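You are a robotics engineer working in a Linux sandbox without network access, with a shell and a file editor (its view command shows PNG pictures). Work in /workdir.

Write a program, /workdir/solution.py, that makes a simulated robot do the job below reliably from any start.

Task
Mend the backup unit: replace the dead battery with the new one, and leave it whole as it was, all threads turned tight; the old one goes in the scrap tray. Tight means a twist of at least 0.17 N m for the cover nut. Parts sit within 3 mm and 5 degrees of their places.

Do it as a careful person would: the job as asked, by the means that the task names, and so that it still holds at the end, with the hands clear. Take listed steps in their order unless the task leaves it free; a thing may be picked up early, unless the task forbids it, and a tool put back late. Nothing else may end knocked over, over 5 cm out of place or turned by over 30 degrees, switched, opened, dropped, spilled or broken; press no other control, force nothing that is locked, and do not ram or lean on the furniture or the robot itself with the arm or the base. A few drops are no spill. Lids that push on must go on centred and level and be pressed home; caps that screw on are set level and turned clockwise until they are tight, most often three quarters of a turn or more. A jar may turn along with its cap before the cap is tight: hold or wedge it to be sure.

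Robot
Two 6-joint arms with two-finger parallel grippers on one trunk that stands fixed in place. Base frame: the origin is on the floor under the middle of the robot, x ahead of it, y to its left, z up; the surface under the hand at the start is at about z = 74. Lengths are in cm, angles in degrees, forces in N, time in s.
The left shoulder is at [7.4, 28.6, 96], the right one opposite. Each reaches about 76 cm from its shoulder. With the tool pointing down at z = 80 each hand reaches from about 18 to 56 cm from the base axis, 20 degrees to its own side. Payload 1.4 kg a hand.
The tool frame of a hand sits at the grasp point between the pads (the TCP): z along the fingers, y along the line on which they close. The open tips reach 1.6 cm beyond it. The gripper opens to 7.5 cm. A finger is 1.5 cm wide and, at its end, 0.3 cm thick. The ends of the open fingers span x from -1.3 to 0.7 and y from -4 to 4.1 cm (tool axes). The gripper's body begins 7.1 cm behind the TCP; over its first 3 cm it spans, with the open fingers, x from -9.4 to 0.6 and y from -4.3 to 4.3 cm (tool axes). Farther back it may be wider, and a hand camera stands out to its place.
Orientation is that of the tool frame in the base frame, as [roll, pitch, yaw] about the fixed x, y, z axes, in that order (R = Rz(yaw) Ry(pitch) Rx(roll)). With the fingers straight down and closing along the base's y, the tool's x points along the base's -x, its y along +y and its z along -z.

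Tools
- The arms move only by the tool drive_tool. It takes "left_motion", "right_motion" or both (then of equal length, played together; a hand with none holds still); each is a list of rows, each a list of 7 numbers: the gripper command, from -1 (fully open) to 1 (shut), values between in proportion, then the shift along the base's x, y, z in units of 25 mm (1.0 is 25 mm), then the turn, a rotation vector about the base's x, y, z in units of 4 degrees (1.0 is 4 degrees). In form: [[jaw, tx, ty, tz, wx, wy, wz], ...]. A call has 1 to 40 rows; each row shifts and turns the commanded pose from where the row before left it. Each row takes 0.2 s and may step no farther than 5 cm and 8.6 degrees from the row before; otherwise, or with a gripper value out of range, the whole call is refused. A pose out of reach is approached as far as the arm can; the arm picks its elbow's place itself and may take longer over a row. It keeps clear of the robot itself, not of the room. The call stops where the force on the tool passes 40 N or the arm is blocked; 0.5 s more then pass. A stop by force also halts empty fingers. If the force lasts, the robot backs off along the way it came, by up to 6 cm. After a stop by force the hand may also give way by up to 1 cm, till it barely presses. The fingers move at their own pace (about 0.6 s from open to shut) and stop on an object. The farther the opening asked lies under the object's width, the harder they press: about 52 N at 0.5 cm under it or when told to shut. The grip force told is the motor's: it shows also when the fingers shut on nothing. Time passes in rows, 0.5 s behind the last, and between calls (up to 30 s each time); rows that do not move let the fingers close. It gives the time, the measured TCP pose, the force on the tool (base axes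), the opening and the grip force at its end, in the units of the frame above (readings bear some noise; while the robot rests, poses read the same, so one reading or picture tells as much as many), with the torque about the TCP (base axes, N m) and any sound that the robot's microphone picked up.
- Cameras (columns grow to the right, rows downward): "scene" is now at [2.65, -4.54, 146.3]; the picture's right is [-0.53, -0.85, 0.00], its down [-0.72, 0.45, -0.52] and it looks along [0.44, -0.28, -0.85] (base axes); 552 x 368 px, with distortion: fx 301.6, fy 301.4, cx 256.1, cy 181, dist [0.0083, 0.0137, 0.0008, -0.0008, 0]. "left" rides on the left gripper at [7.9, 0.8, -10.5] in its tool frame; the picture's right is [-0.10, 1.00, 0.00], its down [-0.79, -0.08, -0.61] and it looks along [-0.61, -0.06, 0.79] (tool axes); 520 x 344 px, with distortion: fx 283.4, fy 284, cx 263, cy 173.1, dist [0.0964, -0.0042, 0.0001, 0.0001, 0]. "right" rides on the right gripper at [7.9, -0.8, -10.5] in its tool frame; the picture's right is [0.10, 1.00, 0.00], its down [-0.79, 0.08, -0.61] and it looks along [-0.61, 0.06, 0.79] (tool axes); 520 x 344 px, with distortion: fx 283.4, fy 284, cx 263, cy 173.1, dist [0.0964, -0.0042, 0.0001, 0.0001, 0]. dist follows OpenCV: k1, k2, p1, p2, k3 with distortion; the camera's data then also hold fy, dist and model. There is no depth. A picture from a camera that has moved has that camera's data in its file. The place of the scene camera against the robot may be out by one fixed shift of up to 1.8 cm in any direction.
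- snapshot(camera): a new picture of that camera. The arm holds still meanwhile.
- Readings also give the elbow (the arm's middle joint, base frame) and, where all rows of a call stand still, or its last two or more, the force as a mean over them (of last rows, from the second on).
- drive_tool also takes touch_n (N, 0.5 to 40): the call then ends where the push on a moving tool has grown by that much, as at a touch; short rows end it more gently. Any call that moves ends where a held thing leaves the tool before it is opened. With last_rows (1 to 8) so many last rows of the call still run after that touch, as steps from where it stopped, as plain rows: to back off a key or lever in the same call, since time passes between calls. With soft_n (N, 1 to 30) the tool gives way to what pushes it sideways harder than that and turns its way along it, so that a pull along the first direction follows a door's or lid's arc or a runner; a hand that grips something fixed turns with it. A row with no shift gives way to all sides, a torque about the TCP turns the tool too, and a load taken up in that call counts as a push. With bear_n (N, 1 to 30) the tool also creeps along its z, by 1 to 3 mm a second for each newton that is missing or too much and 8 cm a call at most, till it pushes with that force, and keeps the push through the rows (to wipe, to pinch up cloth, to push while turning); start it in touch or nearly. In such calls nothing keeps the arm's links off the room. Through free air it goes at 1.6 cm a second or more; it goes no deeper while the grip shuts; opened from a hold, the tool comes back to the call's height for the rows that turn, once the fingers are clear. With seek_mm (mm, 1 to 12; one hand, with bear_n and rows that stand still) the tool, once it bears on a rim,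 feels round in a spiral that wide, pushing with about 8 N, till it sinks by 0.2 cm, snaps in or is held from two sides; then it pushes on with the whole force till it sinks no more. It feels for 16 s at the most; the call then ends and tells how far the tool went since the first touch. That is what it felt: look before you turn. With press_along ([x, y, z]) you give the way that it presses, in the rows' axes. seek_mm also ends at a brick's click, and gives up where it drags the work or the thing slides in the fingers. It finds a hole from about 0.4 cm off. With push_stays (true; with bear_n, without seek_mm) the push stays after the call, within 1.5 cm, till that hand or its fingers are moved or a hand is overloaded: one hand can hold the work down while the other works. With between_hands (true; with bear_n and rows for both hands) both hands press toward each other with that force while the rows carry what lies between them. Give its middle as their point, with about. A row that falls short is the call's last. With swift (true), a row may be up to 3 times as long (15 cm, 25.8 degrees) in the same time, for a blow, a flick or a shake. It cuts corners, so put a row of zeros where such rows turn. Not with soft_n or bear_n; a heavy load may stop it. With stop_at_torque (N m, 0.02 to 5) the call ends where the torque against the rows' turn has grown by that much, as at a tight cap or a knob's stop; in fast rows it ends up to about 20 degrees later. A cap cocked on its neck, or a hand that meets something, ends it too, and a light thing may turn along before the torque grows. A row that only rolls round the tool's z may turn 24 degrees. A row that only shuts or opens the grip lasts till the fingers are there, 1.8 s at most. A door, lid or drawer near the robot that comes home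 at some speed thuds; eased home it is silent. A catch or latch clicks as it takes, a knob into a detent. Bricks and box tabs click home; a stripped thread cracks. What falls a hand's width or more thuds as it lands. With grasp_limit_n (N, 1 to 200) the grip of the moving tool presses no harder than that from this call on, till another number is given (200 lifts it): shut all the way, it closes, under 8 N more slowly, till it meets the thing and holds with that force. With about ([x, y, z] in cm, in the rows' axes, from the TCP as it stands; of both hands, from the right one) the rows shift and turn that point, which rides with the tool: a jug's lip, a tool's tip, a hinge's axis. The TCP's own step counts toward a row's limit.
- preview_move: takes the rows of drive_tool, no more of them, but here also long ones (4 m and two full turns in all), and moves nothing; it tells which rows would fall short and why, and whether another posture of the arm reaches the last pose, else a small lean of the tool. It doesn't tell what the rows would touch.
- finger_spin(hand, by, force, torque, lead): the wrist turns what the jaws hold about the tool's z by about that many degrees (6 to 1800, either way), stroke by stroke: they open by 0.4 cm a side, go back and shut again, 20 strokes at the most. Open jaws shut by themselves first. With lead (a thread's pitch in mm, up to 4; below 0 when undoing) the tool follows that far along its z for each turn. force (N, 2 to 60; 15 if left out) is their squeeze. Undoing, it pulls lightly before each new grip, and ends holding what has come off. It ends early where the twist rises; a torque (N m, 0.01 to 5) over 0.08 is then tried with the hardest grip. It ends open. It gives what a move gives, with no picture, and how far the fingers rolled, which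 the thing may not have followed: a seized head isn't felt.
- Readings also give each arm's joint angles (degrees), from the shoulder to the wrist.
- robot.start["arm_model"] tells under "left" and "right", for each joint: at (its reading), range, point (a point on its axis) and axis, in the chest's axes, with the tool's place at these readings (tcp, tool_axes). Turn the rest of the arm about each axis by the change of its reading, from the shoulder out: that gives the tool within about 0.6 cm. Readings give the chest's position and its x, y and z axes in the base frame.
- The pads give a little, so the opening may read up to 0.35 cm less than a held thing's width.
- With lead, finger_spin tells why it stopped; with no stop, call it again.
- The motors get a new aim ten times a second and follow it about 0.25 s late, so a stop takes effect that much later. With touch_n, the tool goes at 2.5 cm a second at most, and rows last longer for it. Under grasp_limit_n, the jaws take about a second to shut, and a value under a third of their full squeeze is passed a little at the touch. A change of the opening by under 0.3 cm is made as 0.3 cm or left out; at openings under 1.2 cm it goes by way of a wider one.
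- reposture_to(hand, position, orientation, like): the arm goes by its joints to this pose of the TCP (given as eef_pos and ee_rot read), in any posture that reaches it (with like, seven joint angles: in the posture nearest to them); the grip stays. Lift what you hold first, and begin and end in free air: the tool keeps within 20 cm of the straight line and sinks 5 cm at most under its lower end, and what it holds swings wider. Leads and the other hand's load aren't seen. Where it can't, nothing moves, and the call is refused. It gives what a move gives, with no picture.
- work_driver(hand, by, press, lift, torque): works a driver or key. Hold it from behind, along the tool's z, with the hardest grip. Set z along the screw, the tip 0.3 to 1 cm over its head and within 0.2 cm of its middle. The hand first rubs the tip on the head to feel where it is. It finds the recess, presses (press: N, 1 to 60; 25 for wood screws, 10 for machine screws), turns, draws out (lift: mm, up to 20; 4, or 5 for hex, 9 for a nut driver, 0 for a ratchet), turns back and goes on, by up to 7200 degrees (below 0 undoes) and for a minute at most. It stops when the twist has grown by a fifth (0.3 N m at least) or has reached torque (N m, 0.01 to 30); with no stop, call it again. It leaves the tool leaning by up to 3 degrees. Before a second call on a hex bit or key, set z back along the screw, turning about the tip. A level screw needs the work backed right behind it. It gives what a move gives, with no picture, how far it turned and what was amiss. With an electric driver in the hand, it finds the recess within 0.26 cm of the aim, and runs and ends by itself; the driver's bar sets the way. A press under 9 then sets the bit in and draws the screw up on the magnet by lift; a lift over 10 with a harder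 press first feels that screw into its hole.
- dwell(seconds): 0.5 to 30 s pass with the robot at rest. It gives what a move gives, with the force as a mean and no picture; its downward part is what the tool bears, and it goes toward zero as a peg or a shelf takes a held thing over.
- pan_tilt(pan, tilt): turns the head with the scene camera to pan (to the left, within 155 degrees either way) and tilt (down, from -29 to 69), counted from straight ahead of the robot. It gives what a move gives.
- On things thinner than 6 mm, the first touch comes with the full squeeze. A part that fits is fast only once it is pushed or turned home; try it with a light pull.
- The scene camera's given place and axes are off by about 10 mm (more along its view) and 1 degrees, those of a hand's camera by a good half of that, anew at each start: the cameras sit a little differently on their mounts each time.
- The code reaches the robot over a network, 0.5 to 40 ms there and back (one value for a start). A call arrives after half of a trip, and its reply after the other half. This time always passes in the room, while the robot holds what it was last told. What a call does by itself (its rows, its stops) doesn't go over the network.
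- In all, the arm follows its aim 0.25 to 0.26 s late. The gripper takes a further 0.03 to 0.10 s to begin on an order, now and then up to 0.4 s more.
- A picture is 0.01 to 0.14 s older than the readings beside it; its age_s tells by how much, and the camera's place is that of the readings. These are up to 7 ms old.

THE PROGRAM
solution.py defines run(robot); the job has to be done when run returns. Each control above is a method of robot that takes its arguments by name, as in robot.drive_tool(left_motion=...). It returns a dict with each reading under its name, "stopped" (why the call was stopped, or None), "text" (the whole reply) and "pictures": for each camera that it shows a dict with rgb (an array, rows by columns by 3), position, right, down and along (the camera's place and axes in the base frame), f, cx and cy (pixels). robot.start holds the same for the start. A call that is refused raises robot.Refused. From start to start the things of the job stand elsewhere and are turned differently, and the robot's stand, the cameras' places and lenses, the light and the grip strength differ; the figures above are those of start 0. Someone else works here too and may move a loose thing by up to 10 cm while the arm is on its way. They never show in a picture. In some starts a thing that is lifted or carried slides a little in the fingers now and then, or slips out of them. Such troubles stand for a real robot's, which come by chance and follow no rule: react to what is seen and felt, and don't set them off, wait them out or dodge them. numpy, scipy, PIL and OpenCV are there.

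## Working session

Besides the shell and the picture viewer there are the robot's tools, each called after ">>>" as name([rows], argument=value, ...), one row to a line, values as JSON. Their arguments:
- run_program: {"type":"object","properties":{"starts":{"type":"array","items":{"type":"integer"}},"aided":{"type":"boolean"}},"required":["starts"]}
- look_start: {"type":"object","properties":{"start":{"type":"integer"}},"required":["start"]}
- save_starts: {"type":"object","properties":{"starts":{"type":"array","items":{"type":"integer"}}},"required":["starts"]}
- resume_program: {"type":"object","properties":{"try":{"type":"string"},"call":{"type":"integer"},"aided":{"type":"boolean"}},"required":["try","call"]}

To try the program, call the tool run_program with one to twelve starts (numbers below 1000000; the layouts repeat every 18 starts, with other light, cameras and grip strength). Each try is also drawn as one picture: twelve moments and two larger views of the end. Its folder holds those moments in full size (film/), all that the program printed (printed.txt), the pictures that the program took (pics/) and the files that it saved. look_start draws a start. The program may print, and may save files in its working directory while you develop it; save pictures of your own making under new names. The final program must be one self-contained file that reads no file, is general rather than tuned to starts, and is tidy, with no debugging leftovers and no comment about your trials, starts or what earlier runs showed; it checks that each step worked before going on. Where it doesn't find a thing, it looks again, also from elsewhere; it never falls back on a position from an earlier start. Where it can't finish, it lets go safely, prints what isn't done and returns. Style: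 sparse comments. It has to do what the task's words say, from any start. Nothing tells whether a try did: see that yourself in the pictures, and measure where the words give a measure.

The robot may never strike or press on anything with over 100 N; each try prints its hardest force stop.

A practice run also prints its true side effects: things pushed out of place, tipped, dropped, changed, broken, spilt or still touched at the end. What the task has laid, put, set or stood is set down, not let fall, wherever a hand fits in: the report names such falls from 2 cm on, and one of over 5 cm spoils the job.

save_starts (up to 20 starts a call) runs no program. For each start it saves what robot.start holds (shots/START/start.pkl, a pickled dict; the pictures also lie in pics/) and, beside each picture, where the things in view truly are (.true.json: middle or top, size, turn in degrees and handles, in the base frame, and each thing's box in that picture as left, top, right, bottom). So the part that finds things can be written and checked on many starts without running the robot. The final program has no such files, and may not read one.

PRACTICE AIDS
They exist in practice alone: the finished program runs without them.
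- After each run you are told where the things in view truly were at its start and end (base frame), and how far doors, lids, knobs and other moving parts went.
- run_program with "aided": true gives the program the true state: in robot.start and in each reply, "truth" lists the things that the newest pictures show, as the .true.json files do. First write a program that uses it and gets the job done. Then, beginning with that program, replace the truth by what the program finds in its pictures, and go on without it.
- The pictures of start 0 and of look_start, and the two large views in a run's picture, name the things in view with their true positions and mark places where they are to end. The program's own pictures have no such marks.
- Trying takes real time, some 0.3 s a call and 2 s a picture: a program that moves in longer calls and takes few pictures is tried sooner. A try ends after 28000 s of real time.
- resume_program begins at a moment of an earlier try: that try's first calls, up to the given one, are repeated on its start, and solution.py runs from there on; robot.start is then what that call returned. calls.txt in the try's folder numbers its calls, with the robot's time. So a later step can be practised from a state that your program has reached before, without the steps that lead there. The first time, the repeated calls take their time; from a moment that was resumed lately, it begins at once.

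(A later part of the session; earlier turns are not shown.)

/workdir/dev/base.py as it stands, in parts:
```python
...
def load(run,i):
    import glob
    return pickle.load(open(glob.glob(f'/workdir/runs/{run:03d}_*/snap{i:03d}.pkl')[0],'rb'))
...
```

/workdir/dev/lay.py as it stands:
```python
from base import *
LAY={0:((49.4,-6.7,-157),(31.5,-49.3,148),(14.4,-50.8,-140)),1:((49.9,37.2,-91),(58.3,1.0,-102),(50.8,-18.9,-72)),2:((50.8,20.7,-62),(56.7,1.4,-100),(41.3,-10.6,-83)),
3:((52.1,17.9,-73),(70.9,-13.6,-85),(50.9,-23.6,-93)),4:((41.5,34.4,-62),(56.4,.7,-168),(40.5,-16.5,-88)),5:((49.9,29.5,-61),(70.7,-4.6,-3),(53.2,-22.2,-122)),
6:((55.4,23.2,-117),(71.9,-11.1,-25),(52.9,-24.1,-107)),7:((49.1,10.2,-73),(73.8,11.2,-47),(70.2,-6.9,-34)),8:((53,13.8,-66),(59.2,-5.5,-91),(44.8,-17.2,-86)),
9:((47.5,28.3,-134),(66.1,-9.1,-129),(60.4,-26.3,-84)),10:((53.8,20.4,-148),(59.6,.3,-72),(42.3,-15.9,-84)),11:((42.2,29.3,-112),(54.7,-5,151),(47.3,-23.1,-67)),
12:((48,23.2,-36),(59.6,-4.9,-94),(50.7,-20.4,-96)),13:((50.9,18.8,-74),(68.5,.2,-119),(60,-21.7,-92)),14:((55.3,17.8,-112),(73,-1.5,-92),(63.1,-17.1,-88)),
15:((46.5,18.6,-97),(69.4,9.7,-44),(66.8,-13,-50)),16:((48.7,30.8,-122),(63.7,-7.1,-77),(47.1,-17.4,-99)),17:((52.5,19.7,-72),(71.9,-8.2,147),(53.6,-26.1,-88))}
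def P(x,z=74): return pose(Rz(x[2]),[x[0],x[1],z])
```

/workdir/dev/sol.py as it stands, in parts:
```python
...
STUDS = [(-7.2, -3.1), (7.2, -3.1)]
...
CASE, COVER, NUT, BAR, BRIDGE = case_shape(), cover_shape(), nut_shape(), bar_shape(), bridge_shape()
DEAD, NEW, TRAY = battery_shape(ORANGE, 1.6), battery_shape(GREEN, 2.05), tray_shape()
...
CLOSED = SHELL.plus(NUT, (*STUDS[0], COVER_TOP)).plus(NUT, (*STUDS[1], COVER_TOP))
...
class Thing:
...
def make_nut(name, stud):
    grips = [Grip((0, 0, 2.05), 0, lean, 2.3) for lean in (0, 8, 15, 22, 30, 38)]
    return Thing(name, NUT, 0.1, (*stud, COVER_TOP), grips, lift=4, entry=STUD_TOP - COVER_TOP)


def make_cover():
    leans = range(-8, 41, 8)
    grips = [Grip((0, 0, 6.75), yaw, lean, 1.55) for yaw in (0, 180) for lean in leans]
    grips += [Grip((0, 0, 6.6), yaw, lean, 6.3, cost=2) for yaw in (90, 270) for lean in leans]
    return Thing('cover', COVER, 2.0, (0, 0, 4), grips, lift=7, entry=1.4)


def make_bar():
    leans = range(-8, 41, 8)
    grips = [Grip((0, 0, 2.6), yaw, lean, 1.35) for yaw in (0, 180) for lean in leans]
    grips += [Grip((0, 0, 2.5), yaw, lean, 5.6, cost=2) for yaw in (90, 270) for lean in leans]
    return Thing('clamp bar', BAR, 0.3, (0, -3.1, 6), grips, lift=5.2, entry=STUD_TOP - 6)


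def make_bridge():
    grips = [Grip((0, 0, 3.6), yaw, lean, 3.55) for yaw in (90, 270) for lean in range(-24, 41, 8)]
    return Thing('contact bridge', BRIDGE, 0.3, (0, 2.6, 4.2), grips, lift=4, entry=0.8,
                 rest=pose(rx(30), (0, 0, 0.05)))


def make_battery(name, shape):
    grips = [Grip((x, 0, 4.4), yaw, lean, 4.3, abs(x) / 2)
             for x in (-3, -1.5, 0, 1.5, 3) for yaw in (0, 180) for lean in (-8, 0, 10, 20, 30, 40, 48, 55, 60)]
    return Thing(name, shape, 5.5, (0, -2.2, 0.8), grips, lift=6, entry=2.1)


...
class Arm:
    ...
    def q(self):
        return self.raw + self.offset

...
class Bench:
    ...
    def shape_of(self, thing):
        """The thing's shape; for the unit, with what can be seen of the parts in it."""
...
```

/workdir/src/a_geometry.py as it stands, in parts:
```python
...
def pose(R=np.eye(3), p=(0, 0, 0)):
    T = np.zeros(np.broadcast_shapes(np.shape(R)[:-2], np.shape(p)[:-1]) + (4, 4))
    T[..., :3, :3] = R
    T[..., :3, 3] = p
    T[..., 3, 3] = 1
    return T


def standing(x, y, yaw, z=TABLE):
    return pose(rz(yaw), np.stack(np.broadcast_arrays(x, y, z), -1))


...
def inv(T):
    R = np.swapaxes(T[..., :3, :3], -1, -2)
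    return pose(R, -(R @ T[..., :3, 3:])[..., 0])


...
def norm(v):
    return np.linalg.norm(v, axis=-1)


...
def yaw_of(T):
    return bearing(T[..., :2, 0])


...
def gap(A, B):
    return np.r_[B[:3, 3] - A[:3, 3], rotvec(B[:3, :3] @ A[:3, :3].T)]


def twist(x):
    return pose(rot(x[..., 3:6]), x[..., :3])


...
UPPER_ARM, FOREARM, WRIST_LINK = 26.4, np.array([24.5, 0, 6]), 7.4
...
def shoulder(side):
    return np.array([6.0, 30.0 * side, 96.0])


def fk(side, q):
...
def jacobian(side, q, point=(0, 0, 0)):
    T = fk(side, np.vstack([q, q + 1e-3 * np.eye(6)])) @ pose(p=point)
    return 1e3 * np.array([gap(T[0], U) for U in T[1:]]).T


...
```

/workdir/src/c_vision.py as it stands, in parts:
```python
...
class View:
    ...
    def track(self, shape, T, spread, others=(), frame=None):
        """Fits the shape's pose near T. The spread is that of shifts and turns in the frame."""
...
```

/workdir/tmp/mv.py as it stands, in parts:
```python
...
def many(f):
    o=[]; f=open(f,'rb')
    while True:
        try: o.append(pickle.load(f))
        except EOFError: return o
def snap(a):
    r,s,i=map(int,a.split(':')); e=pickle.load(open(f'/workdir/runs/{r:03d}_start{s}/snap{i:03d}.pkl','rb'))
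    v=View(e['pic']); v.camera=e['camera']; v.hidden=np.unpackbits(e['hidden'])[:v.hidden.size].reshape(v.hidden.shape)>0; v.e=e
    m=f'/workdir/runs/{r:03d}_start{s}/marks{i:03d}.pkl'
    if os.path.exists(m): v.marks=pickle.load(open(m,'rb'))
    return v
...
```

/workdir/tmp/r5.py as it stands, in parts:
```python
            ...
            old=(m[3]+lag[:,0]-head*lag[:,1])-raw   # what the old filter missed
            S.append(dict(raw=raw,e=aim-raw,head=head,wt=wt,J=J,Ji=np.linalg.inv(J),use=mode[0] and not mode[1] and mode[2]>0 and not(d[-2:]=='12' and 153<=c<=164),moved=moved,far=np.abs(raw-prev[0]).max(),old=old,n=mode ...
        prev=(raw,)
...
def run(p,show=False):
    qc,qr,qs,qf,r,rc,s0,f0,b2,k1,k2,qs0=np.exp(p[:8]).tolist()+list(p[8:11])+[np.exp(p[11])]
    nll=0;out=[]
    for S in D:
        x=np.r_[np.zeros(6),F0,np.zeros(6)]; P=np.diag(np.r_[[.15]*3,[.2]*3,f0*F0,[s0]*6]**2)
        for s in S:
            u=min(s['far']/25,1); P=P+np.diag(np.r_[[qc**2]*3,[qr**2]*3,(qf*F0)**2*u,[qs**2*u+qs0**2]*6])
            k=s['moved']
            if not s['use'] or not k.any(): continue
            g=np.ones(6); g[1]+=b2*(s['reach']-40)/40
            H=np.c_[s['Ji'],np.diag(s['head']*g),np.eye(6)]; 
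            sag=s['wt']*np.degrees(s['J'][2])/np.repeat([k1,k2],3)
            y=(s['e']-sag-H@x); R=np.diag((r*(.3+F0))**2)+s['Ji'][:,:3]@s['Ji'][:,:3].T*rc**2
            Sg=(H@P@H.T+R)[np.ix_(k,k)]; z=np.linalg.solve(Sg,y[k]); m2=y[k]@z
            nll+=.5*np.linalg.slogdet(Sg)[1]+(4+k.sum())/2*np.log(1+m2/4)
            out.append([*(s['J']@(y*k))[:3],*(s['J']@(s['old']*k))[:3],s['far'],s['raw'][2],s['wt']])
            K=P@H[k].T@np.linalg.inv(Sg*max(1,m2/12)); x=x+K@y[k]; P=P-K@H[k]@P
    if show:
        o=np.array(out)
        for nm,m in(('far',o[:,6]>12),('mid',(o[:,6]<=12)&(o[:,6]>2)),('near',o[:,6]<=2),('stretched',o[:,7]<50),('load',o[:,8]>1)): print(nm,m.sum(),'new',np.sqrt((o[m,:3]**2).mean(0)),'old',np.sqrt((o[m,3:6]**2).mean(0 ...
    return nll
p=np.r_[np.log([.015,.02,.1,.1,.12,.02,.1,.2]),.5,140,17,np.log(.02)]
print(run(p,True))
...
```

```bash
cd /workdir/tmp; sed -n '142,210p' ../runs/026_start12/log.txt | cut -c1-180; python mv.py 3 1 26:12:24 26:12:25 26:12:26
```

```text
150 289 === STEP 3 take off the right nut cpu 22
150 289 stroke left 15 -55 95
152 297 travel left 4 0 [ 16.  53.  47.  76.  75. -75.] miss [ 0.26 -0.32  0.62  0.12  0.33  0.43]
153 297 snap 25 left
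153 297 see backup unit 0.40 fit 0.89 188 like 0.75 [ 0.97 -0.05  0.47 -0.34  0.13  0.29] err [ 1.91 -0.18  0.52 -0.97]
153 297 TROUBLE the right nut is out of reach
153 297 stroke left 22 -55 95
155 300 travel left 0 0 [ 14.  55.  45.  76.  68. -77.] miss [ 0.09  0.01 -0.28 -0.35 -0.06 -0.11]
156 300 snap 26 left
156 300 see backup unit 0.40 fit 0.93 175 like 0.72 [ 0.25  0.03  0.55 -0.59 -0.17  0.47] err [ 2.14 -0.09  0.6  -0.5 ]
158 302 reach right nut [-0.23  0.1  -1.75  0.53  1.67  0.09]
159 302 TROUBLE the fingers are held off the right nut
159 302 stroke left 22 -55 95
161 304 travel left 0 0 [ 13.  56.  43.  77.  68. -77.] miss [-0.01 -0.26  1.2  -0.7  -0.21 -0.24]
162 304 snap 27 left
162 304 see backup unit 0.40 fit 0.92 187 like 0.73 [ 0.24 -0.18  0.64 -0.25 -0.56 -0.31] err [ 2.34 -0.24  0.69 -0.82]
163 306 reach right nut [-0.16  0.01 -0.81  0.26  0.54 -0.04]
164 307 TROUBLE the fingers are held off the right nut
164 307 stroke left 22 -50 95
166 309 travel left 0 0 [ 14.  55.  45.  74.  69. -72.] miss [ 0.02  0.59  0.98 -0.49  0.11 -0.15]
167 309 snap 28 left
167 309 see backup unit 0.40 fit 0.92 184 like 0.75 [-0.23 -0.02  0.58 -0.36 -0.3   0.03] err [ 2.07 -0.22  0.63 -0.8 ]
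169 311 reach right nut [-0.03 -0.05 -0.02  0.22  0.15  0.05]
171 316 undo 1 [-0.12  0.37 -0.05  0.2   0.02 -0.21] [-14.    6.4  -5.9] [-0.07  0.12 -0.15] 2.29
174 320 back [ 0.18 -0.18  0.64 -0.11 -0.68 -0.13]
176 326 undo 2 [ 0.02  0.57  0.49  0.51 -0.55 -0.15] [-12.    5.6  -3. ] [-0.17 -0.16 -0.08] 2.12
179 330 back [ 0.06 -0.01  0.09 -0.   -0.11 -0.15]
181 336 undo 3 [-0.1   0.41  0.06  0.42 -0.25  0.16] [ 2.   1.6 -2.4] [-0.13 -0.07 -0.14] 2.12
184 340 back [-0.07  0.03 -0.11  0.02  0.23  0.24]
186 345 undo 4 [-0.05  0.47 -0.01  0.51 -0.   -0.04] [-11.4   5.7  -4.3] [-0.15 -0.08 -0.07] 2.14
189 349 back [-0.   -0.06  0.04 -0.08 -0.3  -0.1 ]
191 355 undo 5 [ 0.03  0.61  0.11  0.62 -0.19 -0.02] [-0.8  1.9 -1.3] [-0.13  0.09 -0.04] 2.12
194 359 back [ 0.01  0.    0.11 -0.01 -0.3   0.23]
196 365 undo 6 [-0.02  0.57  0.09  0.7  -0.05 -0.36] [-7.5  3.9 -2.4] [ 0.12  0.2  -0.09] 2.14
199 369 back [ 0.03  0.04  0.07 -0.16  0.1  -0.05]
201 374 undo 7 [-0.06  0.43  0.01  0.71 -0.05 -0.16] [-14.9   7.6  -2.9] [-0.06  0.1  -0.11] 2.27
204 378 back [-0.09 -0.1  -0.24  0.12  0.37 -0.3 ]
206 384 undo 8 [-0.05  0.5  -0.18  0.41 -0.16 -0.14] [-14.7   7.2  -3.9] [-0.08  0.   -0.13] 2.29
209 388 back [-0.03  0.06  0.15  0.29 -0.23  0.23]
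211 393 undo 9 [-0.01  0.44  0.12  0.36 -0.02 -0.05] [-11.4   5.9  -4.1] [-0.1  -0.03 -0.06] 2.14
214 397 back [-0.05 -0.03  0.   -0.01 -0.09 -0.17]
216 402 undo 10 [-0.02  0.43 -0.02  0.13  0.35  0.1 ] [-8.3  4.4 -3.4] [-0.11 -0.04 -0.12] 2.12
219 406 back [ 0.06  0.01  0.17 -0.01  0.02 -0.01]
221 412 undo 11 [-0.03  0.54  0.02  0.5  -0.18 -0.07] [-11.6   5.8  -4.1] [-0.07  0.   -0.11] 2.14
224 416 back [ 0.02  0.04 -0.21 -0.06  0.24  0.11]
226 422 undo 12 [-0.03  0.36 -0.09  0.38  0.07 -0.03] [-2.1  2.7 -2.4] [-0.17  0.   -0.06] 2.25
229 426 back [ 0.04 -0.13  0.06  0.15 -0.17  0.03]
231 431 undo 13 [0.01 0.54 0.05 0.25 0.06 0.22] [-4.4  3.  -3.8] [-0.08  0.03 -0.07] 2.29
232 432 pull [0.04 0.49 0.09 0.25 0.5  0.56] [-8.5  5.  -5.4]
235 437 back [ 0.12  0.02  0.2  -0.1  -0.12 -0.07]
237 442 undo 14 [-0.05  0.46 -0.03  0.13 -0.36  0.13] [-5.5  3.4 -3. ] [-0.09  0.11 -0.08] 2.14
238 444 pull [-0.01  0.41  0.01  0.18  0.34  0.43] [-6.4  3.6 -3.9]
241 448 back [-0.17  0.1  -0.14 -0.04  0.24  0.02]
243 454 undo 15 [-0.08  0.37 -0.06  0.03  0.24 -0.06] [-5.5  2.5 -2.9] [-0.14  0.17 -0.11] 2.14
244 455 pull [-0.06  0.34  0.    0.23  0.62  0.15] [-10.1   5.3  -5.8]
247 459 back [ 0.38 -0.23  0.17 -0.22 -0.5  -0.2 ]
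249 465 undo 16 [ 0.14  0.07  0.72 -0.13 -1.3   0.15] [-5.6  2.2 -1. ] [-0.09 -0.02 -0.05] 2.14
250 466 pull [-0.05  0.06  1.07 -0.07 -0.48  0.03] [-13.7   5.3  -3.2]
251 467 lift right nut [ 0.38 -0.14  1.09 -0.09 -0.89  0.18] [-5.   2.6 -3.4]
252 467 snap 29 left
252 467 gauge right nut fit 0.88 47 in tool [ 0.4  -0.03 -0.13  0.08  0.31 -0.06] width 2.14
252 467 route right nut l x0.4 yaw-0 lean22 ->(40,48,0) c2.5
253 472 travel left 2 2 [-30.  29. 111.  20.  79. -28.] miss [-0.33 -0.37  1.32  0.27 -0.1  -0.19]
254 472 snap 30 left
254 472 gauge right nut fit 0.85 46 in tool [ 0.05 -0.   -0.07  0.    0.55  0.  ] width 2.14
256 474 put right nut 0.20 [-0.34 -0.19  0.07 -0.35  0.81 -0.14] [-1.8  0.2  7.7]
260 477 snap 31 left
260 477 see right nut 0.40 fit 0.73 77 like 0.76 [-0.03  0.07 -0.01  0.07  0.03 -0.05] err [  1.3   -0.34  -0.01 -31.19]
260 477 === STEP 4 take off the cover cpu 23
```

View /workdir/tmp/a.png

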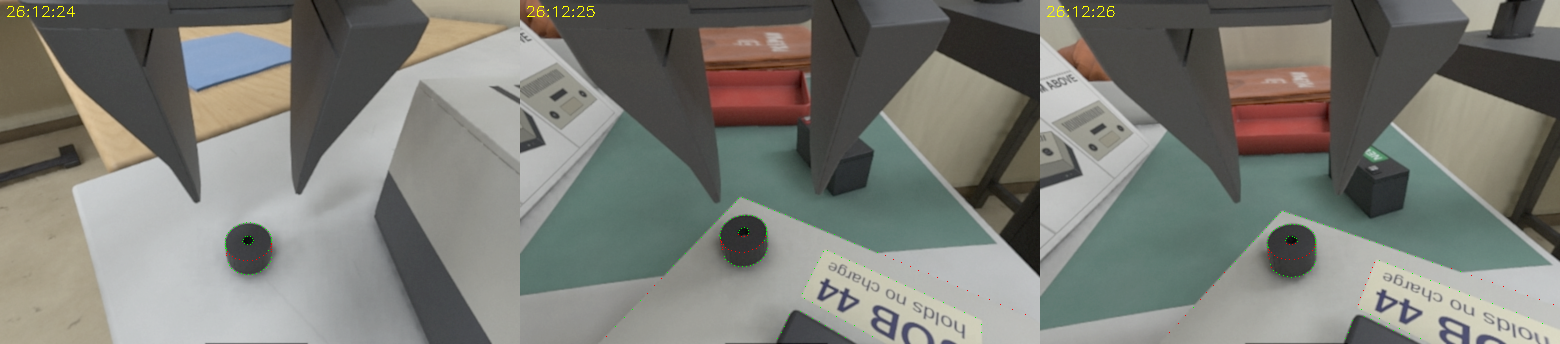

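```bash
cd /workdir/tmp; python - <<'E'
from mv import *
for (c,h,raw,aim,head,wt,mode,F,lag),m in zip(many('/workdir/runs/026_start12/moves2.pkl'),many('/workdir/runs/026_start12/moves.pkl')):
    if 155<=c<=169: print(c,raw[1:4],aim[1:4],head[1:4],'z',fk(1,raw)[2,3].round(2),fk(1,aim)[2,3].round(2),'F',m[4],m[5])
E
grep -E "offset|mount" ../runs/026_start12/log.txt | cut -c1-200;  grep -E "offset" ../runs/026_start{4,10,1}/log.txt | cut -c20-200 | awk 'NR%10==6||NR%10==0'
```

```text
155 [57.97 39.98 82.7 ] [59.23 38.47 83.04] [ 1. -1. -1.] z 88.14 87.76 F [ 0.8 -0.9  1.2] [0.08 0.08 0.04]
157 [58.62 38.68 83.86] [59.58 37.79 84.27] [ 1. -1.  1.] z 88.19 87.82 F [-9.1  0.9 -1.4] [ 0.06 -0.11 -0.08]
158 [56.17 47.41 75.64] [57.37 47.36 75.27] [-1.  1. -1.] z 86.36 85.42 F [ 6.5 -2.3  2.6] [0.06 0.09 0.03]
159 [59.04 39.08 83.97] [60.1  36.65 85.05] [ 1. -1.  1.] z 87.7 87.86 F [-11.7   0.7  -2.8] [-0.02 -0.08 -0.02]
160 [58.98 37.99 83.91] [60.1  36.65 85.05] [ 1. -1.  1.] z 88.19 87.86 F [ 6.6 -1.3  3.4] [-0.02 -0.04  0.01]
161 [58.64 39.69 83.06] [59.51 38.09 83.71] [-1.  1. -1.] z 87.73 87.69 F [10.6 -1.6  2.2] [-0.07  0.11 -0.03]
163 [57.79 46.29 75.99] [58.92 45.95 75.62] [-1.  1. -1.] z 85.51 84.71 F [-3.1  0.1  1.4] [-0.02  0.07 -0.02]
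164 [60.21 35.9  84.91] [60.42 35.1  85.5 ] [ 1. -1.  1.] z 88.07 88.23 F [15.9 -2.   1.6] [-0.08  0.13 -0.08]
165 [60.2  36.51 84.92] [60.42 35.1  85.5 ] [ 1. -1.  1.] z 87.83 88.23 F [ 6.2 -1.   1.4] [-0.07  0.02  0.  ]
166 [58.5  41.38 80.47] [58.02 40.2  80.74] [-1.  1. -1.] z 87.1 87.97 F [-2.8  0.6 -1.2] [-0.06 -0.03 -0.01]
168 [56.21 51.01 71.91] [55.92 50.2  71.73] [-1.  1. -1.] z 84.75 85.34 F [ 6.3 -1.7  0.3] [0.05 0.07 0.01]
169 [56.09 51.42 71.24] [55.92 50.43 71.29] [-1.  1. -1.] z 84.66 85.24 F [ 7.  -1.   0.5] [ 0.07  0.09 -0.01]
4 2 mount 0.91 [ 0.15  0.57 -0.69 -0.13  0.11  0.08]
8 6 mount 0.93 [ 0.08  0.48 -0.66 -0.1   0.06  0.2 ]
11 8 mount 0.90 [-0.02  0.12 -0.21  0.25 -0.16  0.37]
15 13 mount 1.00 [ 0.09  0.02 -0.28  0.35 -0.14  0.42]
19 24 offset [  0.23  -4.97   7.21  -7.68   0.41  -0.57  48.07  23.4  -35.07] rms [0.   0.   1.91 0.61 1.08 0.  ] err [0.07 0.2  0.05 0.93]
21 27 offset [  0.16  -4.38   5.99  -7.28  -0.17  -2.38  48.33  23.3  -36.6 ] rms [1.06 0.46 3.09 0.46 0.2  0.7 ] err [ 0.33  0.1   0.05 -0.6 ]
23 32 offset [ -0.02  -3.89   5.54  -7.44  -0.38  -2.6   48.63  23.43 -36.79] rms [0.91 1.86 2.58 0.62 0.26 0.58] err [ 0.63  0.23  0.05 -0.79]
25 35 offset [  0.02  -3.48   4.76  -7.14  -0.29  -2.75  49.01  23.67 -36.77] rms [1.33 1.94 2.41 0.56 0.28 0.81] err [ 1.01  0.47  0.05 -0.77]
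27 40 offset [  0.07  -3.51   4.63  -7.05  -0.17  -2.76  48.98  23.43 -36.76] rms [1.32 1.86 2.09 0.65 0.24 0.79] err [ 0.98  0.23  0.05 -0.76]
29 47 offset [  0.11  -3.38   4.4   -6.96  -0.2   -2.71  49.04  23.27 -36.74] rms [1.3  1.83 1.83 0.64 0.34 0.71] err [ 1.04  0.07  0.05 -0.74]
32 60 offset [  0.26   1.88  -3.84   3.59   1.46  -0.15  48.39  23.48 -36.85] rms [2.55 0.39 2.65 0.83 0.34 0.5 ] err [ 0.39  0.28  0.05 -0.85]
34 62 offset [  0.23   1.39  -2.63   3.17   1.3   -0.4   48.31  23.5  -36.87] rms [1.75 1.33 2.1  0.15 0.26 0.67] err [ 0.31  0.3   0.05 -0.87]
36 65 offset [  0.17   1.37  -2.41   2.87   1.2   -0.47  48.22  23.41 -36.84] rms [1.34 1.13 1.63 0.41 0.25 0.54] err [ 0.22  0.21  0.05 -0.84]
38 67 offset [  0.13   1.36  -2.26   2.8    1.14  -0.51  48.17  23.45 -36.82] rms [1.35 1.05 1.41 0.32 0.18 0.46] err [ 0.17  0.25  0.05 -0.82]
log.txt:29 47 offset [ -0.52  -0.38   0.24   0.09  -1.14  -0.34  41.34  34.52 -62.05] rms [0.75 0.42 0.41 0.47 0.84 0.29] err [-0.16  0.12  0.05 -0.05]
/log.txt:19 24 offset [   0.21    1.52   -2.55    2.17    0.54   -0.2    53.88   20.11 -147.2 ] rms [0.   0.   0.27 0.45 0.5  0.  ] err [ 0.08 -0.29  0.05  0.8 ]
/log.txt:32 57 offset [   0.09    2.7    -5.74    6.14    1.02    1.17   53.46   20.97 -148.33] rms [0.63 1.2  3.65 0.05 0.83 0.23] err [-0.34  0.57  0.05 -0.33]
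log.txt:19 22 offset [  0.46   1.13  -1.83   1.78   1.18  -0.05  50.05  37.24 -94.04] rms [0.   0.   0.12 0.37 0.02 0.01] err [ 0.15  0.04  0.05 -3.04]
log.txt:32 56 offset [  0.06   2.01  -4.53   4.61   0.62   0.77  49.62  37.72 -90.99] rms [0.69 0.04 2.85 0.64 0.18 0.46] err [-0.28  0.52  0.05  0.01]
```

```bash
cd /workdir/tmp; python - <<'E'
s=open('r5.py').read()
s=s[:s.index('p=np.r_[np.log')]
s=s.replace(" and not(d[-2:]=='12' and 153<=c<=164)","").replace("S.append(dict(","S.append(dict(id=(d[-2:],c),prev=prev[0],F=F,")
s=s.replace("            out.append(","            if m2>22: print(s['id'],'n',s['n'],'wt',s['wt'],s['raw'].round(),'moved',(s['raw']-s['prev']).round(1),'h',''.join('-0+'[int(v)+1] for v in s['head']),'y',(y*k).round(1),'z %.2f'%(s['J']@(y*k))[2],'F',s['F'].round())\n            out.append(")
s+="run(np.r_[np.log([0.011, 0.054, 0.005, 0.014, 0.123, 0.057, 0.082, 0.069]),.9,146,18,-5.5],True)"
open('r6.py','w').write(s)
E
python r6.py | cut -c1-220
```

```text
('t1', 20) n 14 wt 0.0 [-16.  -6. 147. -10.  77. -10.] moved [ -8.1 -42.9  77.5 -74.  -14.  -17.2] h --+--- y [ 0.1  0.3  0.2 -1.2 -0.2 -0.1] z -0.00 F [ 4. -0. -1.]
('t1', 40) n 19 wt 0.0 [29. 51. 55. 52. 87. -4.] moved [ 84.4  57.  -37.4 -21.3  -0.9  -0.4] h ++---- y [-0.2  0.  -0.   0.1  0.7 -0.3] z -0.03 F [-6.  4.  0.]
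('t1', 43) n 19 wt 0.0 [-55.  -5.  92.  73.  89.  -2.] moved [-84.1 -56.8  37.   21.8   2.    1.4] h --++++ y [ 0.  -0.   0.1 -0.  -0.8 -0.5] z -0.06 F [3. 2. 2.]
('t1', 74) n 21 wt 0.0 [-56.  -6.  92.  74.  89.  -3.] moved [-85.2 -61.8  38.9  33.8   0.9   0.6] h --++++ y [ 0.1  0.3 -0.1 -0.  -0.7 -0.3] z -0.09 F [3. 2. 2.]
('t1', 44) n 22 wt 0.0 [ 24.  65.  44.  41.  58. -48.] moved [ 78.7  72.7 -51.7 -29.  -31.6 -48. ] h ++---- y [-0.3  0.1 -0.1  0.8  0.1 -0.2] z -0.17 F [-12.  -6.   1.]
('t1', 87) n 4 wt 0.0 [18. 50. 87.  1. 93. 49.] moved [-0.   4.3  0.8 -5.  -0.  -0. ] h +++-++ y [ 0.   0.1  0.1 -0.9 -0.   0. ] z 0.13 F [-1. -1.  3.]
('10', 197) n 14 wt 0.1 [  1.  24. 117.  26. 101.  47.] moved [-14.4  -8.8  37.5 -44.3  -3.5 -62.5] h -+---- y [-0.   0.7 -1.   1.  -0.6  0.2] z -0.04 F [-3. -1.  1.]
('10', 213) n 13 wt 2.0 [-12.  62.  47.  29.  82.  -8.] moved [-16.   31.2 -37.6  -7.7  24.   36.7] h -+--++ y [-0.   0.5 -0.5  1.3 -0.4 -0.2] z -0.52 F [ 2. -0. -1.]
('10', 280) n 28 wt 5.5 [-13.  26.  73.  61. 130.  94.] moved [-35.8 -40.3  30.9  20.2  69.3 133.6] h -+-+++ y [-0.1 25.4 -5.1  1.9  0.1 -0.1] z -17.13 F [10.  1. -4.]
('10', 299) n 25 wt 5.5 [ 9. 49. 63. 58. 96. 42.] moved [ 29.7  -2.1  -3.   -3.7  15.9 136.2] h ++--++ y [-0.1 -0.4  0.7  0.4 -0.2 -0.1] z 0.01 F [-14.   2.  -6.]
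('10', 399) n 4 wt 0.0 [-11.  39. 107.  10.  71. -35.] moved [-0.2  5.3  0.9 -5.4 -0.1 -0.4] h -++--- y [-0.1 -0.5  0.6 -0.9  0.1  0.2] z 0.25 F [-0.  0.  2.]
('10', 13) n 17 wt 0.0 [-55.  -5.  92.  75.  89.  -1.] moved [-102.2  -29.7   21.    -8.5    0.1  -48.1] h --+-+- y [-0.4 -0.  -0.  -0.3  0.8  0.6] z 0.04 F [6. 1. 4.]
('10', 41) n 15 wt 0.0 [-54.  -7.  95.  72.  86.  -2.] moved [-76.6 -22.7 -14.8  31.2  -4.3  -8.4] h ---+-- y [-0.6  0.  -0.1 -1.9  3.1  1.1] z 0.14 F [ 4.  4. -2.]
('12', 6) n 10 wt 0.0 [-55.  -5.  93.  75.  90.   1.] moved [-54.  -16.    3.1  -5.9  -0.8   2.1] h --+--+ y [ 0.  -0.2 -0.7 -0.3  0.  -0.7] z 0.43 F [ 1. -2. -4.]
('12', 158) n 4 wt 0.0 [ 13.  56.  47.  76.  68. -75.] moved [-0.1 -2.5  8.7 -8.2 -0.4 -0. ] h --+--+ y [-0.   2.1  0.2 -0.2  0.1  0. ] z -1.76 F [ 6. -2.  3.]
('12', 161) n 3 wt 0.0 [ 13.  59.  40.  83.  68. -75.] moved [ 0.3 -0.3  1.7 -0.8  0.2  0. ] h +-+-++ y [-0.   1.5 -1.2  0.7  0.2  0. ] z -0.75 F [11. -2.  2.]
('12', 163) n 3 wt 0.0 [ 13.  58.  46.  76.  68. -75.] moved [ 0.  -0.9  6.6 -7.1 -0.   0. ] h +-+-++ y [-0.   1.6  0.2 -0.4  0.   0. ] z -1.38 F [-3.  0.  1.]
('12', 296) n 14 wt 0.0 [  6.  44.  73.  63. 104.  62.] moved [-22.3 -20.1  22.7  24.5  13.9  60.3] h -+-+++ y [-0.2  0.  -0.3 -0.7 -0.1  0. ] z 0.07 F [-3.  0.  1.]
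('12', 322) n 17 wt 5.5 [50. 70. 42. 23. 92.  5.] moved [ 44.2  47.3 -76.2  24.6  24.4  23.5] h ++-+++ y [-0.   0.5 -0.7 -0.4  0.5  0.1] z 0.05 F [-6.  7. -4.]
('12', 39) n 12 wt 0.0 [11. 35. 81. 53. 89. -3.] moved [-29.3  -7.3   1.4  41.   26.3  20.1] h --++++ y [-0.3  0.3 -1.  -0.1 -0.2 -0.1] z 0.22 F [ 6.  2. -1.]
('12', 44) n 11 wt 0.0 [17. 40. 95.  2. 92. 50.] moved [ -6.3 -17.   50.6 -54.1   5.6  55.5] h -+--++ y [-0.2  0.3 -0.3  1.1 -0.   0.1] z -0.37 F [-4. -0.  2.]
('t4', 193) n 4 wt 0.1 [-36.  37. 106.  23.  90.  -6.] moved [-0.2  4.3  1.4 -4.5  0.3 -0.1] h -++-+- y [ 0.1 -0.1  0.3 -1.  -0.1  0.2] z -0.04 F [ 0. -0.  1.]
('t4', 219) n 5 wt 0.0 [ -9.  18. 120.  35.  68. -70.] moved [ 0.1  5.2  4.1 -7.5 -0.5 -0.5] h +++--- y [ 0.1  0.7  0.4 -1.1  0.1  0.3] z -0.49 F [-0.  0.  6.]
('t4', 220) n 1 wt 0.0 [ -9.  18. 120.  35.  68. -70.] moved [ 0.1 -0.   0.  -0.2  0.   0.5] h +++--+ y [ 0.   0.   0.  -1.8 -0.  -0.3] z 0.04 F [1. 1. 7.]
('t4', 243) n 16 wt 0.3 [ 28.  54.  70.  23.  72. -26.] moved [ 37.4  23.4 -22.9 -26.3 -21.4 -45. ] h ++---- y [-0.1  0.3 -1.5  1.2  0.   0.3] z 0.33 F [-11.   6.   0.]
('t4', 261) n 20 wt 5.5 [ 58.  60.  49.  43. 105.  26.] moved [ 70.8  44.6 -67.8   4.4  42.5  99.1] h ++-+++ y [-0.2  0.5 -1.  -0.1  0.3 -0. ] z 0.12 F [-2.  4. -5.]
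('t4', 263) n 5 wt 5.5 [ 57.  63.  52.  38. 105.  27.] moved [-0.7  3.   2.7 -4.9  0.7  0.3] h -++-++ y [-0.1  1.6 -1.4  0.4  0.2 -0.3] z -0.78 F [-7. 10. -0.]
('t4', 279) n 15 wt 5.5 [ -3.  20. 109.  47.  83. -65.] moved [-39.5 -14.9  15.2   2.1  -0.1 -11.1] h -+-+-- y [ 0.3 -0.1  0.1 -0.9  0.2  0.5] z 0.00 F [-7.  0. -6.]
far 245 new [0.22 0.14 1.1 ] old [0.31 0.18 1.1 ]
mid 126 new [0.12 0.08 0.27] old [0.22 0.11 0.34]
near 86 new [0.14 0.06 0.18] old [0.14 0.08 0.18]
stretched 60 new [0.15 0.09 0.35] old [0.2  0.14 0.4 ]
load 48 new [0.41 0.13 2.48] old [0.56 0.19 2.43]
```

```bash
cd /workdir/tmp; cat > c1.py <<'E'
from mv import *
from lay import LAY
class J_(Bench):
    def __init__(s):
        s.case,s.tray=Thing('backup unit',CASE),Thing('scrap tray',TRAY)
        s.nuts=[make_nut(f'{side} nut',stud) for side,stud in zip(('left','right'),STUDS)]
        s.cover,s.bar,s.bridge=make_cover(),make_bar(),make_bridge(); s.dead,s.new=make_battery('dead battery',DEAD),make_battery('new battery',NEW)
        s.things=[s.case,s.tray,*s.nuts,s.cover,s.bar,s.bridge,s.dead,s.new]; s.by={t.name:t for t in s.things}
B=J_()
def setup(t):
    for th in B.things: th.inside=th.name in t['inside']
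    th=B.by[t['thing']]
    return (CLOSED if t['kind']=='cal' else B.shape_of(th)),[(B.by[n].shape,U) for n,U in t['others']]
if __name__=='__main__':
  out={}
  for r,st in((26,4),(26,10),(26,12),(26,1),(24,8),(24,4)):
    last={}
    for t in many(f'/workdir/runs/{r:03d}_start{st}/tracks.pkl'):
        if t['thing']=='backup unit' and t['kind'] in('see','cal') and t['fit']>.6: last[t['n']]=t
    for n,t in last.items():
        v=snap(f'{r}:{st}:{n}'); sh,oth=setup(t)
        m=v.track(sh,t['out'],(.3,.3,.3,2,2,2),oth,pose(p=(v.camera@v.e['mount'])[:3,3]))
        tr=[x for x in v.e['truth'] if x['name']=='backup unit case']
        if m.count>140 and m.fit>.6 and tr:
            out.setdefault((r,st,v.e['cam']),[]).append(dict(n=n,raw=v.e['raw'],head=v.e['heading'],T=inv(v.camera@v.e['mount'])@m.T,truth=tr[0],load=any(norm(U[:3,3]-(v.camera@v.e['mount'])[:3,3])<6.9 and 'battery' in nm and nm not in t['inside'] for nm,U in t['others']),kind=t['kind'],count=m.count))
  pickle.dump(out,open('c1.pkl','wb')); print({k:len(v) for k,v in out.items()}); print(tr)
E
time python c1.py
```

```text
Traceback (most recent call last):
  File "/workdir/tmp/c1.py", line 18, in <module>
    for t in many(f'/workdir/runs/{r:03d}_start{st}/tracks.pkl'):
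             ~~~~^^^^^^^^^^^^^^^^^^^^^^^^^^^^^^^^^^^^^^^^^^^^^^^
  File "/workdir/tmp/mv.py", line 4, in many
    o=[]; f=open(f,'rb')
            ~~~~^^^^^^^^
FileNotFoundError: [Errno 2] No such file or directory: '/workdir/runs/024_start8/tracks.pkl'

real	0m16.733s
user	0m16.643s
sys	0m0.649s
```

```bash
cd /workdir/tmp; sed -i 's/,(24,8),(24,4))/)/' c1.py; python c1.py; cat > c2.py <<'E'
from mv import *
D=pickle.load(open('c1.pkl','rb'))
def tau(side,q):
    # gravity torque pattern of hand, forearm and upper arm
    t=np.degrees(jacobian(side,q,(-3,0,-13))[2])*1.0
    a=np.radians(q[1]); b=np.radians(q[1]+q[2]-90); fx=FOREARM@[np.cos(b),0,np.sin(b)]
    t[1]-=1.2*(26.4*np.sin(a)+.6*fx)+.6*26.4*np.sin(a); t[2]-=1.2*.6*fx
    return t
for key,S in D.items():
    side=1 if key[2]=='left' else -1; S=[s for s in S if not s['load']]
    if len(S)<8: continue
    U0=standing(*S[0]['truth']['centre'][:2],S[0]['truth']['yaw'])
    for s in S: s['tau']=tau(side,s['raw'])
    for model in('o','og','oh','ogh','os','oghs','ogt','ogb','oghtb'):
        def res(x):
            o=[]
            for s in S:
                dq=x[:6]+('g' in model)*s['tau']*np.array([0,x[7]/100,x[8]/100,x[9]/10,x[10]/10,x[11]/10])+('h' in model)*s['head']*x[12:18]+('s' in model)*x[18:24]*(s['raw']-[0,40,80,40,90,0])/50
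                T=twist(x[30:36]*('b' in model))@fk(side,s['raw']+dq)@twist(x[24:30]*('t' in model))
                U=standing(*s['truth']['centre'][:2],yaw_of(U0)+x[6])
                o.append(gap(T,U@inv(s['T'])))
            return np.array(o)
        f=lambda x:np.r_[(res(x)/np.repeat([.15,.4],3)).ravel(),x[:6]/5,x[6]/.3,x[7:]/1]
        x=least_squares(f,np.zeros(36),loss='soft_l1',f_scale=2).x
        print(key,len(S),model,'rms',np.sqrt((res(x)**2).mean(0)),x[:6].round(1),*[x[a:b] for c,a,b in(('g',7,12),('h',12,18),('s',18,24),('t',24,30),('b',30,36)) if c in model and len(model)<4])
E
python c2.py | cut -c1-230
```

```text
{(26, 4, 'left'): 28, (26, 4, 'right'): 3, (26, 10, 'left'): 23, (26, 10, 'right'): 4, (26, 12, 'left'): 15, (26, 12, 'right'): 4, (26, 1, 'left'): 6, (26, 1, 'right'): 3}
[{'name': 'backup unit case', 'centre': [49.9, 37.2, 78.9], 'size': [20.0, 13.0, 9.9], 'yaw': -91.0, 'tilt': 0, 'foot_top_z': [74.0, 83.9]}]
(26, 4, 'left') 26 o rms [0.11 0.12 0.05 0.27 0.22 0.18] [-0.4 -0.2  0.1 -0.  -1.2 -0.3]
(26, 4, 'left') 26 og rms [0.1  0.12 0.04 0.24 0.21 0.18] [-0.4 -0.2  0.2 -0.  -1.2 -0.4] [-0.03  0.18 -0.62  1.   -0.  ]
(26, 4, 'left') 26 oh rms [0.1  0.08 0.04 0.27 0.22 0.11] [-0.4 -0.2  0.1 -0.  -1.3 -0.3] [-0.17 -0.05 -0.01 -0.07 -0.11 -0.13]
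(26, 4, 'left') 26 ogh rms [0.1  0.07 0.04 0.24 0.21 0.11] [-0.4 -0.3  0.2 -0.1 -1.3 -0.4] [-0.11  0.15 -0.54  0.87 -0.  ] [-0.16 -0.03 -0.01 -0.05 -0.12 -0.12]
(26, 4, 'left') 26 os rms [0.09 0.11 0.04 0.26 0.23 0.15] [-0.4 -0.3  0.2  0.1 -1.3 -0.4] [-0.17 -0.07 -0.15 -0.61 -0.05 -0.08]
(26, 4, 'left') 26 oghs rms [0.08 0.08 0.04 0.23 0.21 0.11] [-0.4 -0.2  0.2  0.1 -1.3 -0.4]
(26, 4, 'left') 26 ogt rms [0.06 0.09 0.04 0.23 0.21 0.18] [-0.4 -0.2 -0.   0.2 -1.3 -0.4] [-0.03  0.25 -0.51  0.99 -0.01] [ 0.13 -0.05  0.03 -0.04 -0.02  0.02]
(26, 4, 'left') 26 ogb rms [0.1  0.11 0.04 0.15 0.2  0.17] [-1.   0.4  0.4 -0.3 -1.2 -0.4] [-0.12  0.07 -0.64  0.19 -0.  ] [ 1.04 -0.01 -0.01  0.02 -0.72 -0.45]
(26, 4, 'left') 26 oghtb rms [0.05 0.05 0.03 0.14 0.19 0.1 ] [-1.1  0.4  0.4 -0.3 -1.3 -0.4]
(26, 10, 'left') 21 o rms [0.13 0.17 0.12 0.19 0.22 0.2 ] [ 0.1  1.2 -1.6  1.8  0.5 -1.4]
(26, 10, 'left') 21 og rms [0.1  0.16 0.06 0.2  0.23 0.2 ] [ 0.1  1.9 -1.9  1.8  0.5 -1.4] [ 0.65 -0.1  -0.62  0.74 -0.01]
(26, 10, 'left') 21 oh rms [0.1  0.09 0.06 0.19 0.21 0.2 ] [ 0.1  1.3 -1.7  1.9  0.4 -1.4] [-0.19 -0.06  0.19 -0.   -0.07 -0.11]
(26, 10, 'left') 21 ogh rms [0.09 0.09 0.04 0.19 0.23 0.2 ] [ 0.1  1.7 -1.8  1.8  0.4 -1.5] [ 0.42 -0.08 -0.42  0.39  0.  ] [-0.19 -0.05  0.08 -0.02 -0.07 -0.09]
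(26, 10, 'left') 21 os rms [0.08 0.11 0.07 0.17 0.23 0.24] [ 0.2  1.4 -2.   2.1  0.4 -1.4] [-0.87  0.04  0.4   0.02 -0.14  0.01]
(26, 10, 'left') 21 oghs rms [0.07 0.06 0.04 0.18 0.23 0.2 ] [ 0.2  1.3 -2.1  2.   0.4 -1.5]
(26, 10, 'left') 21 ogt rms [0.1  0.15 0.06 0.18 0.23 0.2 ] [ 0.1  1.6 -1.9  1.9  0.5 -1.4] [ 0.52 -0.05 -0.77  0.57 -0.01] [0.05 0.03 0.16 0.1  0.14 0.05]
(26, 10, 'left') 21 ogb rms [0.06 0.11 0.06 0.19 0.17 0.19] [-0.1 -1.  -0.5  2.1  0.3 -1.4] [-0.51 -0.1  -0.56  0.28 -0.  ] [ 0.35  0.16 -0.64  0.13  0.1  -0.16]
(26, 10, 'left') 21 oghtb rms [0.04 0.05 0.03 0.17 0.14 0.18] [-0.3 -0.3 -0.6  1.9  0.3 -1.6]
(26, 12, 'left') 15 o rms [0.77 0.54 0.66 0.16 0.39 0.33] [ 0.3 -5.   7.1 -7.6 -0.1 -2.2]
(26, 12, 'left') 15 og rms [0.68 0.5  0.21 0.33 0.85 0.33] [ 0.3 -8.7  7.3 -7.5 -0.2 -2.4] [-4.27  0.25 -0.51 -1.52  0.08]
(26, 12, 'left') 15 oh rms [0.76 0.53 0.64 0.18 0.39 0.26] [ 0.4 -5.   7.2 -7.8 -0.1 -2.2] [-0.1  -0.28 -0.31 -0.03 -0.15 -0.07]
(26, 12, 'left') 15 ogh rms [0.67 0.5  0.22 0.32 0.85 0.26] [ 0.4 -8.5  7.3 -7.6 -0.2 -2.4] [-4.02  0.25 -0.19 -1.52  0.05] [-0.11 -0.15 -0.2  -0.16 -0.13 -0.01]
(26, 12, 'left') 15 os rms [0.43 0.21 0.23 0.42 0.74 0.64] [ 0.1 -5.8  8.4 -7.4 -0.3 -2.5] [ 1.67 -0.11 -2.52 -1.84 -0.43 -0.14]
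(26, 12, 'left') 15 oghs rms [0.36 0.14 0.24 0.38 0.83 0.65] [ 0.1 -5.1  8.6 -7.7 -0.3 -2.6]
(26, 12, 'left') 15 ogt rms [0.64 0.31 0.17 0.35 0.95 0.35] [ 0.4 -7.5  6.4 -7.4 -0.3 -1.9] [-3.87  0.04  0.08 -2.02  0.04] [ 0.16 -0.17 -0.36 -0.64 -0.07  0.09]
(26, 12, 'left') 15 ogb rms [0.13 0.16 0.05 0.17 0.2  0.28] [ 0.1 -0.5 -0.7 -4.6 -0.6 -2.3] [-0.89  0.13 -0.82  0.04  0.08] [-1.01  0.36 -0.62  0.39 -0.76  0.52]
(26, 12, 'left') 15 oghtb rms [0.11 0.08 0.05 0.11 0.16 0.17] [ 0.1  0.1 -0.7 -5.  -0.5 -2.3]
```

```bash
cd /workdir/tmp; cat > c3.py <<'E'
exec(open('c2.py').read().split('for key,S')[0])
for key,S in D.items():
    side=1 if key[2]=='left' else -1; S=[s for s in S if not s['load']]
    if len(S)<6: continue
    U0=standing(*S[0]['truth']['centre'][:2],S[0]['truth']['yaw'])
    for s in S: s['tau']=tau(side,s['raw'])
    for model in('ob','obh','obhg','obhr','obhgr','obhgt','obhs'):
        def res(x):
            o=[]
            for s in S:
                dq=x[:6]+('g' in model)*s['tau']*np.array([0,x[7]/100,x[8]/100,x[9]/10,x[10]/10,x[11]/10])+('h' in model)*s['head']*x[12:18]+('s' in model)*x[18:24]*(s['raw']-[0,40,80,40,90,0])/50
                c=pose(p=shoulder(side))
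                T=c@twist(x[30:36]*np.repeat([1,'r' in model],3))@inv(c)@fk(side,s['raw']+dq)@twist(x[24:30]*('t' in model))
                U=standing(*s['truth']['centre'][:2],yaw_of(U0)+x[6])
                o.append(gap(T,U@inv(s['T'])))
            return np.array(o)
        f=lambda x:np.r_[(res(x)/np.repeat([.1,.25],3)).ravel(),x[:6]/5,x[6]/.3,x[7:12]/.5,x[12:18]/.2,x[18:30]/.5,x[30:]/1.5]
        x=least_squares(f,np.zeros(36),loss='soft_l1',f_scale=2).x
        print(key[1],len(S),model,'rms',np.sqrt((res(x)**2).mean(0)),x[:6].round(1),*[c+str(x[a:b]) for c,a,b in(('b',30,33),('r',33,36),('g',7,11),('h',12,18),('s',18,24),('t',24,30)) if c in model and (c!='h' or len(model)==3)])
    print('  tips err mean',np.mean([gap(fk(side,s['raw']),standing(*s['truth']['centre'][:2],yaw_of(U0)+x[6])@inv(s['T'])) for s in S],0))
E
python c3.py | cut -c1-230
```

```text
4 26 ob rms [0.11 0.12 0.04 0.27 0.22 0.18] [-0.5 -0.4  0.8 -0.6 -1.3 -0.4] b[ 0.17 -0.04  0.21]
4 26 obh rms [0.1  0.07 0.04 0.27 0.22 0.11] [-0.6 -0.3  0.6 -0.5 -1.3 -0.4] b[ 0.11 -0.05  0.18] h[-0.16 -0.05 -0.   -0.06 -0.11 -0.11]
4 26 obhg rms [0.1  0.07 0.04 0.25 0.21 0.11] [-0.6 -0.4  0.5 -0.4 -1.3 -0.4] b[ 0.09 -0.07  0.12] g[-0.12  0.04 -0.45  0.52]
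4 26 obhr rms [0.1  0.07 0.04 0.13 0.21 0.11] [-0.5  0.8  0.3 -0.3 -1.3 -0.4] b[ 0.03 -0.08  0.07] r[ 0.13 -1.03  0.05]
4 26 obhgr rms [0.1  0.07 0.04 0.13 0.2  0.11] [-0.5  0.8  0.2 -0.2 -1.3 -0.4] b[ 0.02 -0.1   0.03] r[ 0.12 -1.05  0.05] g[-0.1   0.03 -0.47 -0.09]
4 26 obhgt rms [0.05 0.05 0.03 0.23 0.21 0.11] [-0.6 -0.4  0.6 -0.4 -1.3 -0.4] b[ 0.16 -0.06  0.21] g[-0.16  0.04 -0.34  0.45] t[ 0.11 -0.05  0.02 -0.03 -0.04  0.01]
4 26 obhs rms [0.08 0.08 0.04 0.25 0.21 0.1 ] [-0.6 -0.5  0.5  0.1 -1.3 -0.4] b[ 0.14 -0.09 -0.04] s[ 0.12  0.07 -0.18 -0.59  0.12 -0.01]
  tips err mean [ 0.02 -0.12  0.1  -1.12 -0.38  0.07]
10 21 ob rms [0.07 0.12 0.06 0.18 0.19 0.2 ] [ 0.1 -0.1 -0.3  1.9  0.4 -1.4] b[ 0.56 -0.03 -0.36]
10 21 obh rms [0.05 0.06 0.04 0.18 0.18 0.19] [ 0.1  0.2 -0.5  1.8  0.4 -1.5] b[ 0.45 -0.06 -0.22] h[-0.15 -0.06  0.01 -0.05 -0.07 -0.09]
10 21 obhg rms [0.05 0.05 0.03 0.18 0.17 0.19] [ 0.1 -0.4 -0.6  2.   0.4 -1.5] b[ 0.5  -0.08 -0.43] g[-0.37 -0.06 -0.39  0.  ]
10 21 obhr rms [0.06 0.05 0.03 0.18 0.18 0.18] [ 0.1  0.4 -0.5  1.8  0.2 -1.4] b[ 0.44 -0.03 -0.22] r[ 0.16 -0.13 -0.01]
10 21 obhgr rms [0.05 0.05 0.03 0.18 0.16 0.18] [ 0.1 -0.2 -0.6  2.   0.2 -1.5] b[ 0.5  -0.05 -0.42] r[ 0.15 -0.15 -0.01] g[-0.37 -0.06 -0.39 -0.08]
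10 21 obhgt rms [0.04 0.05 0.03 0.17 0.15 0.18] [-0.1 -0.3 -0.5  1.9  0.4 -1.7] b[ 0.46 -0.23 -0.34] g[-0.34 -0.05 -0.36 -0.01] t[ 0.03 -0.01  0.05  0.17  0.06  0.02]
10 21 obhs rms [0.05 0.05 0.04 0.18 0.17 0.17] [ 0.1 -0.1 -0.6  2.2  0.4 -1.5] b[ 0.51 -0.07 -0.47] s[-0.08  0.18 -0.06 -0.24 -0.06  0.08]
  tips err mean [-0.02  0.14 -0.25  1.    1.21 -1.28]
12 15 ob rms [0.17 0.18 0.11 0.17 0.25 0.32] [-0.4  0.  -0.5 -5.2 -0.1 -2.5] b[-2.67 -0.25  0.09]
12 15 obh rms [0.15 0.11 0.08 0.15 0.19 0.21] [-0.4  0.2 -0.5 -5.4 -0.1 -2.5] b[-2.71 -0.29  0.14] h[-0.22 -0.15 -0.12 -0.14 -0.05 -0.03]
12 15 obhg rms [0.14 0.09 0.08 0.17 0.16 0.21] [-0.5 -0.8 -0.7 -4.8 -0.2 -2.6] b[-2.64 -0.34 -0.19] g[-0.7   0.11 -0.54  0.45]
12 15 obhr rms [0.14 0.1  0.06 0.13 0.16 0.18] [-0.3  0.7 -0.6 -5.4 -0.6 -2.3] b[-2.71 -0.18  0.09] r[ 0.4  -0.61  0.03]
12 15 obhgr rms [0.13 0.09 0.05 0.13 0.15 0.17] [-0.3 -0.2 -0.8 -4.8 -0.6 -2.3] b[-2.64 -0.22 -0.22] r[ 0.4  -0.64  0.03] g[-0.64  0.03 -0.62  0.03]
12 15 obhgt rms [0.12 0.09 0.08 0.14 0.16 0.22] [-0.5 -0.5 -0.5 -5.1 -0.1 -2.6] b[-2.67 -0.34  0.17] g[-0.52  0.12 -0.59  0.21] t[ 0.09 -0.06  0.16  0.04 -0.09  0.03]
12 15 obhs rms [0.13 0.08 0.08 0.15 0.14 0.23] [-0.4 -0.3 -0.8 -4.5 -0.1 -2.6] b[-2.65 -0.33 -0.26] s[-0.22  0.21 -0.27 -0.49  0.11 -0.05]
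  tips err mean [-0.3  -0.33  0.53 -0.44 -6.   -1.69]
1 6 ob rms [0.05 0.05 0.08 0.25 0.2  0.11] [ 0.6 -0.6  0.9  1.3  1.8  3.1] b[ 0.78  0.08 -0.05]
1 6 obh rms [0.02 0.02 0.07 0.2  0.18 0.12] [ 0.6 -0.3  0.6  1.2  1.8  3.1] b[ 0.67  0.03 -0.02] h[-0.05 -0.05 -0.03 -0.05  0.13 -0.04]
1 6 obhg rms [0.02 0.02 0.07 0.19 0.18 0.12] [ 0.6 -0.4  0.6  1.3  1.8  3.1] b[ 0.68  0.02 -0.04] g[-0.19 -0.02  0.05  0.24]
1 6 obhr rms [0.02 0.01 0.04 0.07 0.16 0.08] [0.5 0.7 0.6 1.3 2.  2.9] b[ 0.66 -0.03 -0.07] r[-0.13 -1.02 -0.05]
1 6 obhgr rms [0.02 0.01 0.04 0.06 0.16 0.08] [0.5 0.6 0.6 1.3 2.  2.9] b[ 0.67 -0.03 -0.09] r[-0.12 -1.03 -0.05] g[-0.07 -0.01 -0.03 -0.05]
1 6 obhgt rms [0.02 0.01 0.06 0.1  0.05 0.07] [ 0.4 -0.1  0.6  1.2  1.9  2.9] b[ 0.62 -0.13  0.14] g[ 0.04  0.   -0.06  0.16] t[-0.01  0.    0.09  0.22 -0.26 -0.03]
1 6 obhs rms [0.02 0.02 0.07 0.11 0.17 0.12] [ 0.6 -0.2  0.5  1.3  1.8  3.1] b[ 0.63  0.03 -0.05] s[ 0.05  0.12 -0.    0.04  0.37 -0.02]
  tips err mean [-0.1  -0.17 -0.2   0.08  1.62  2.33]
```

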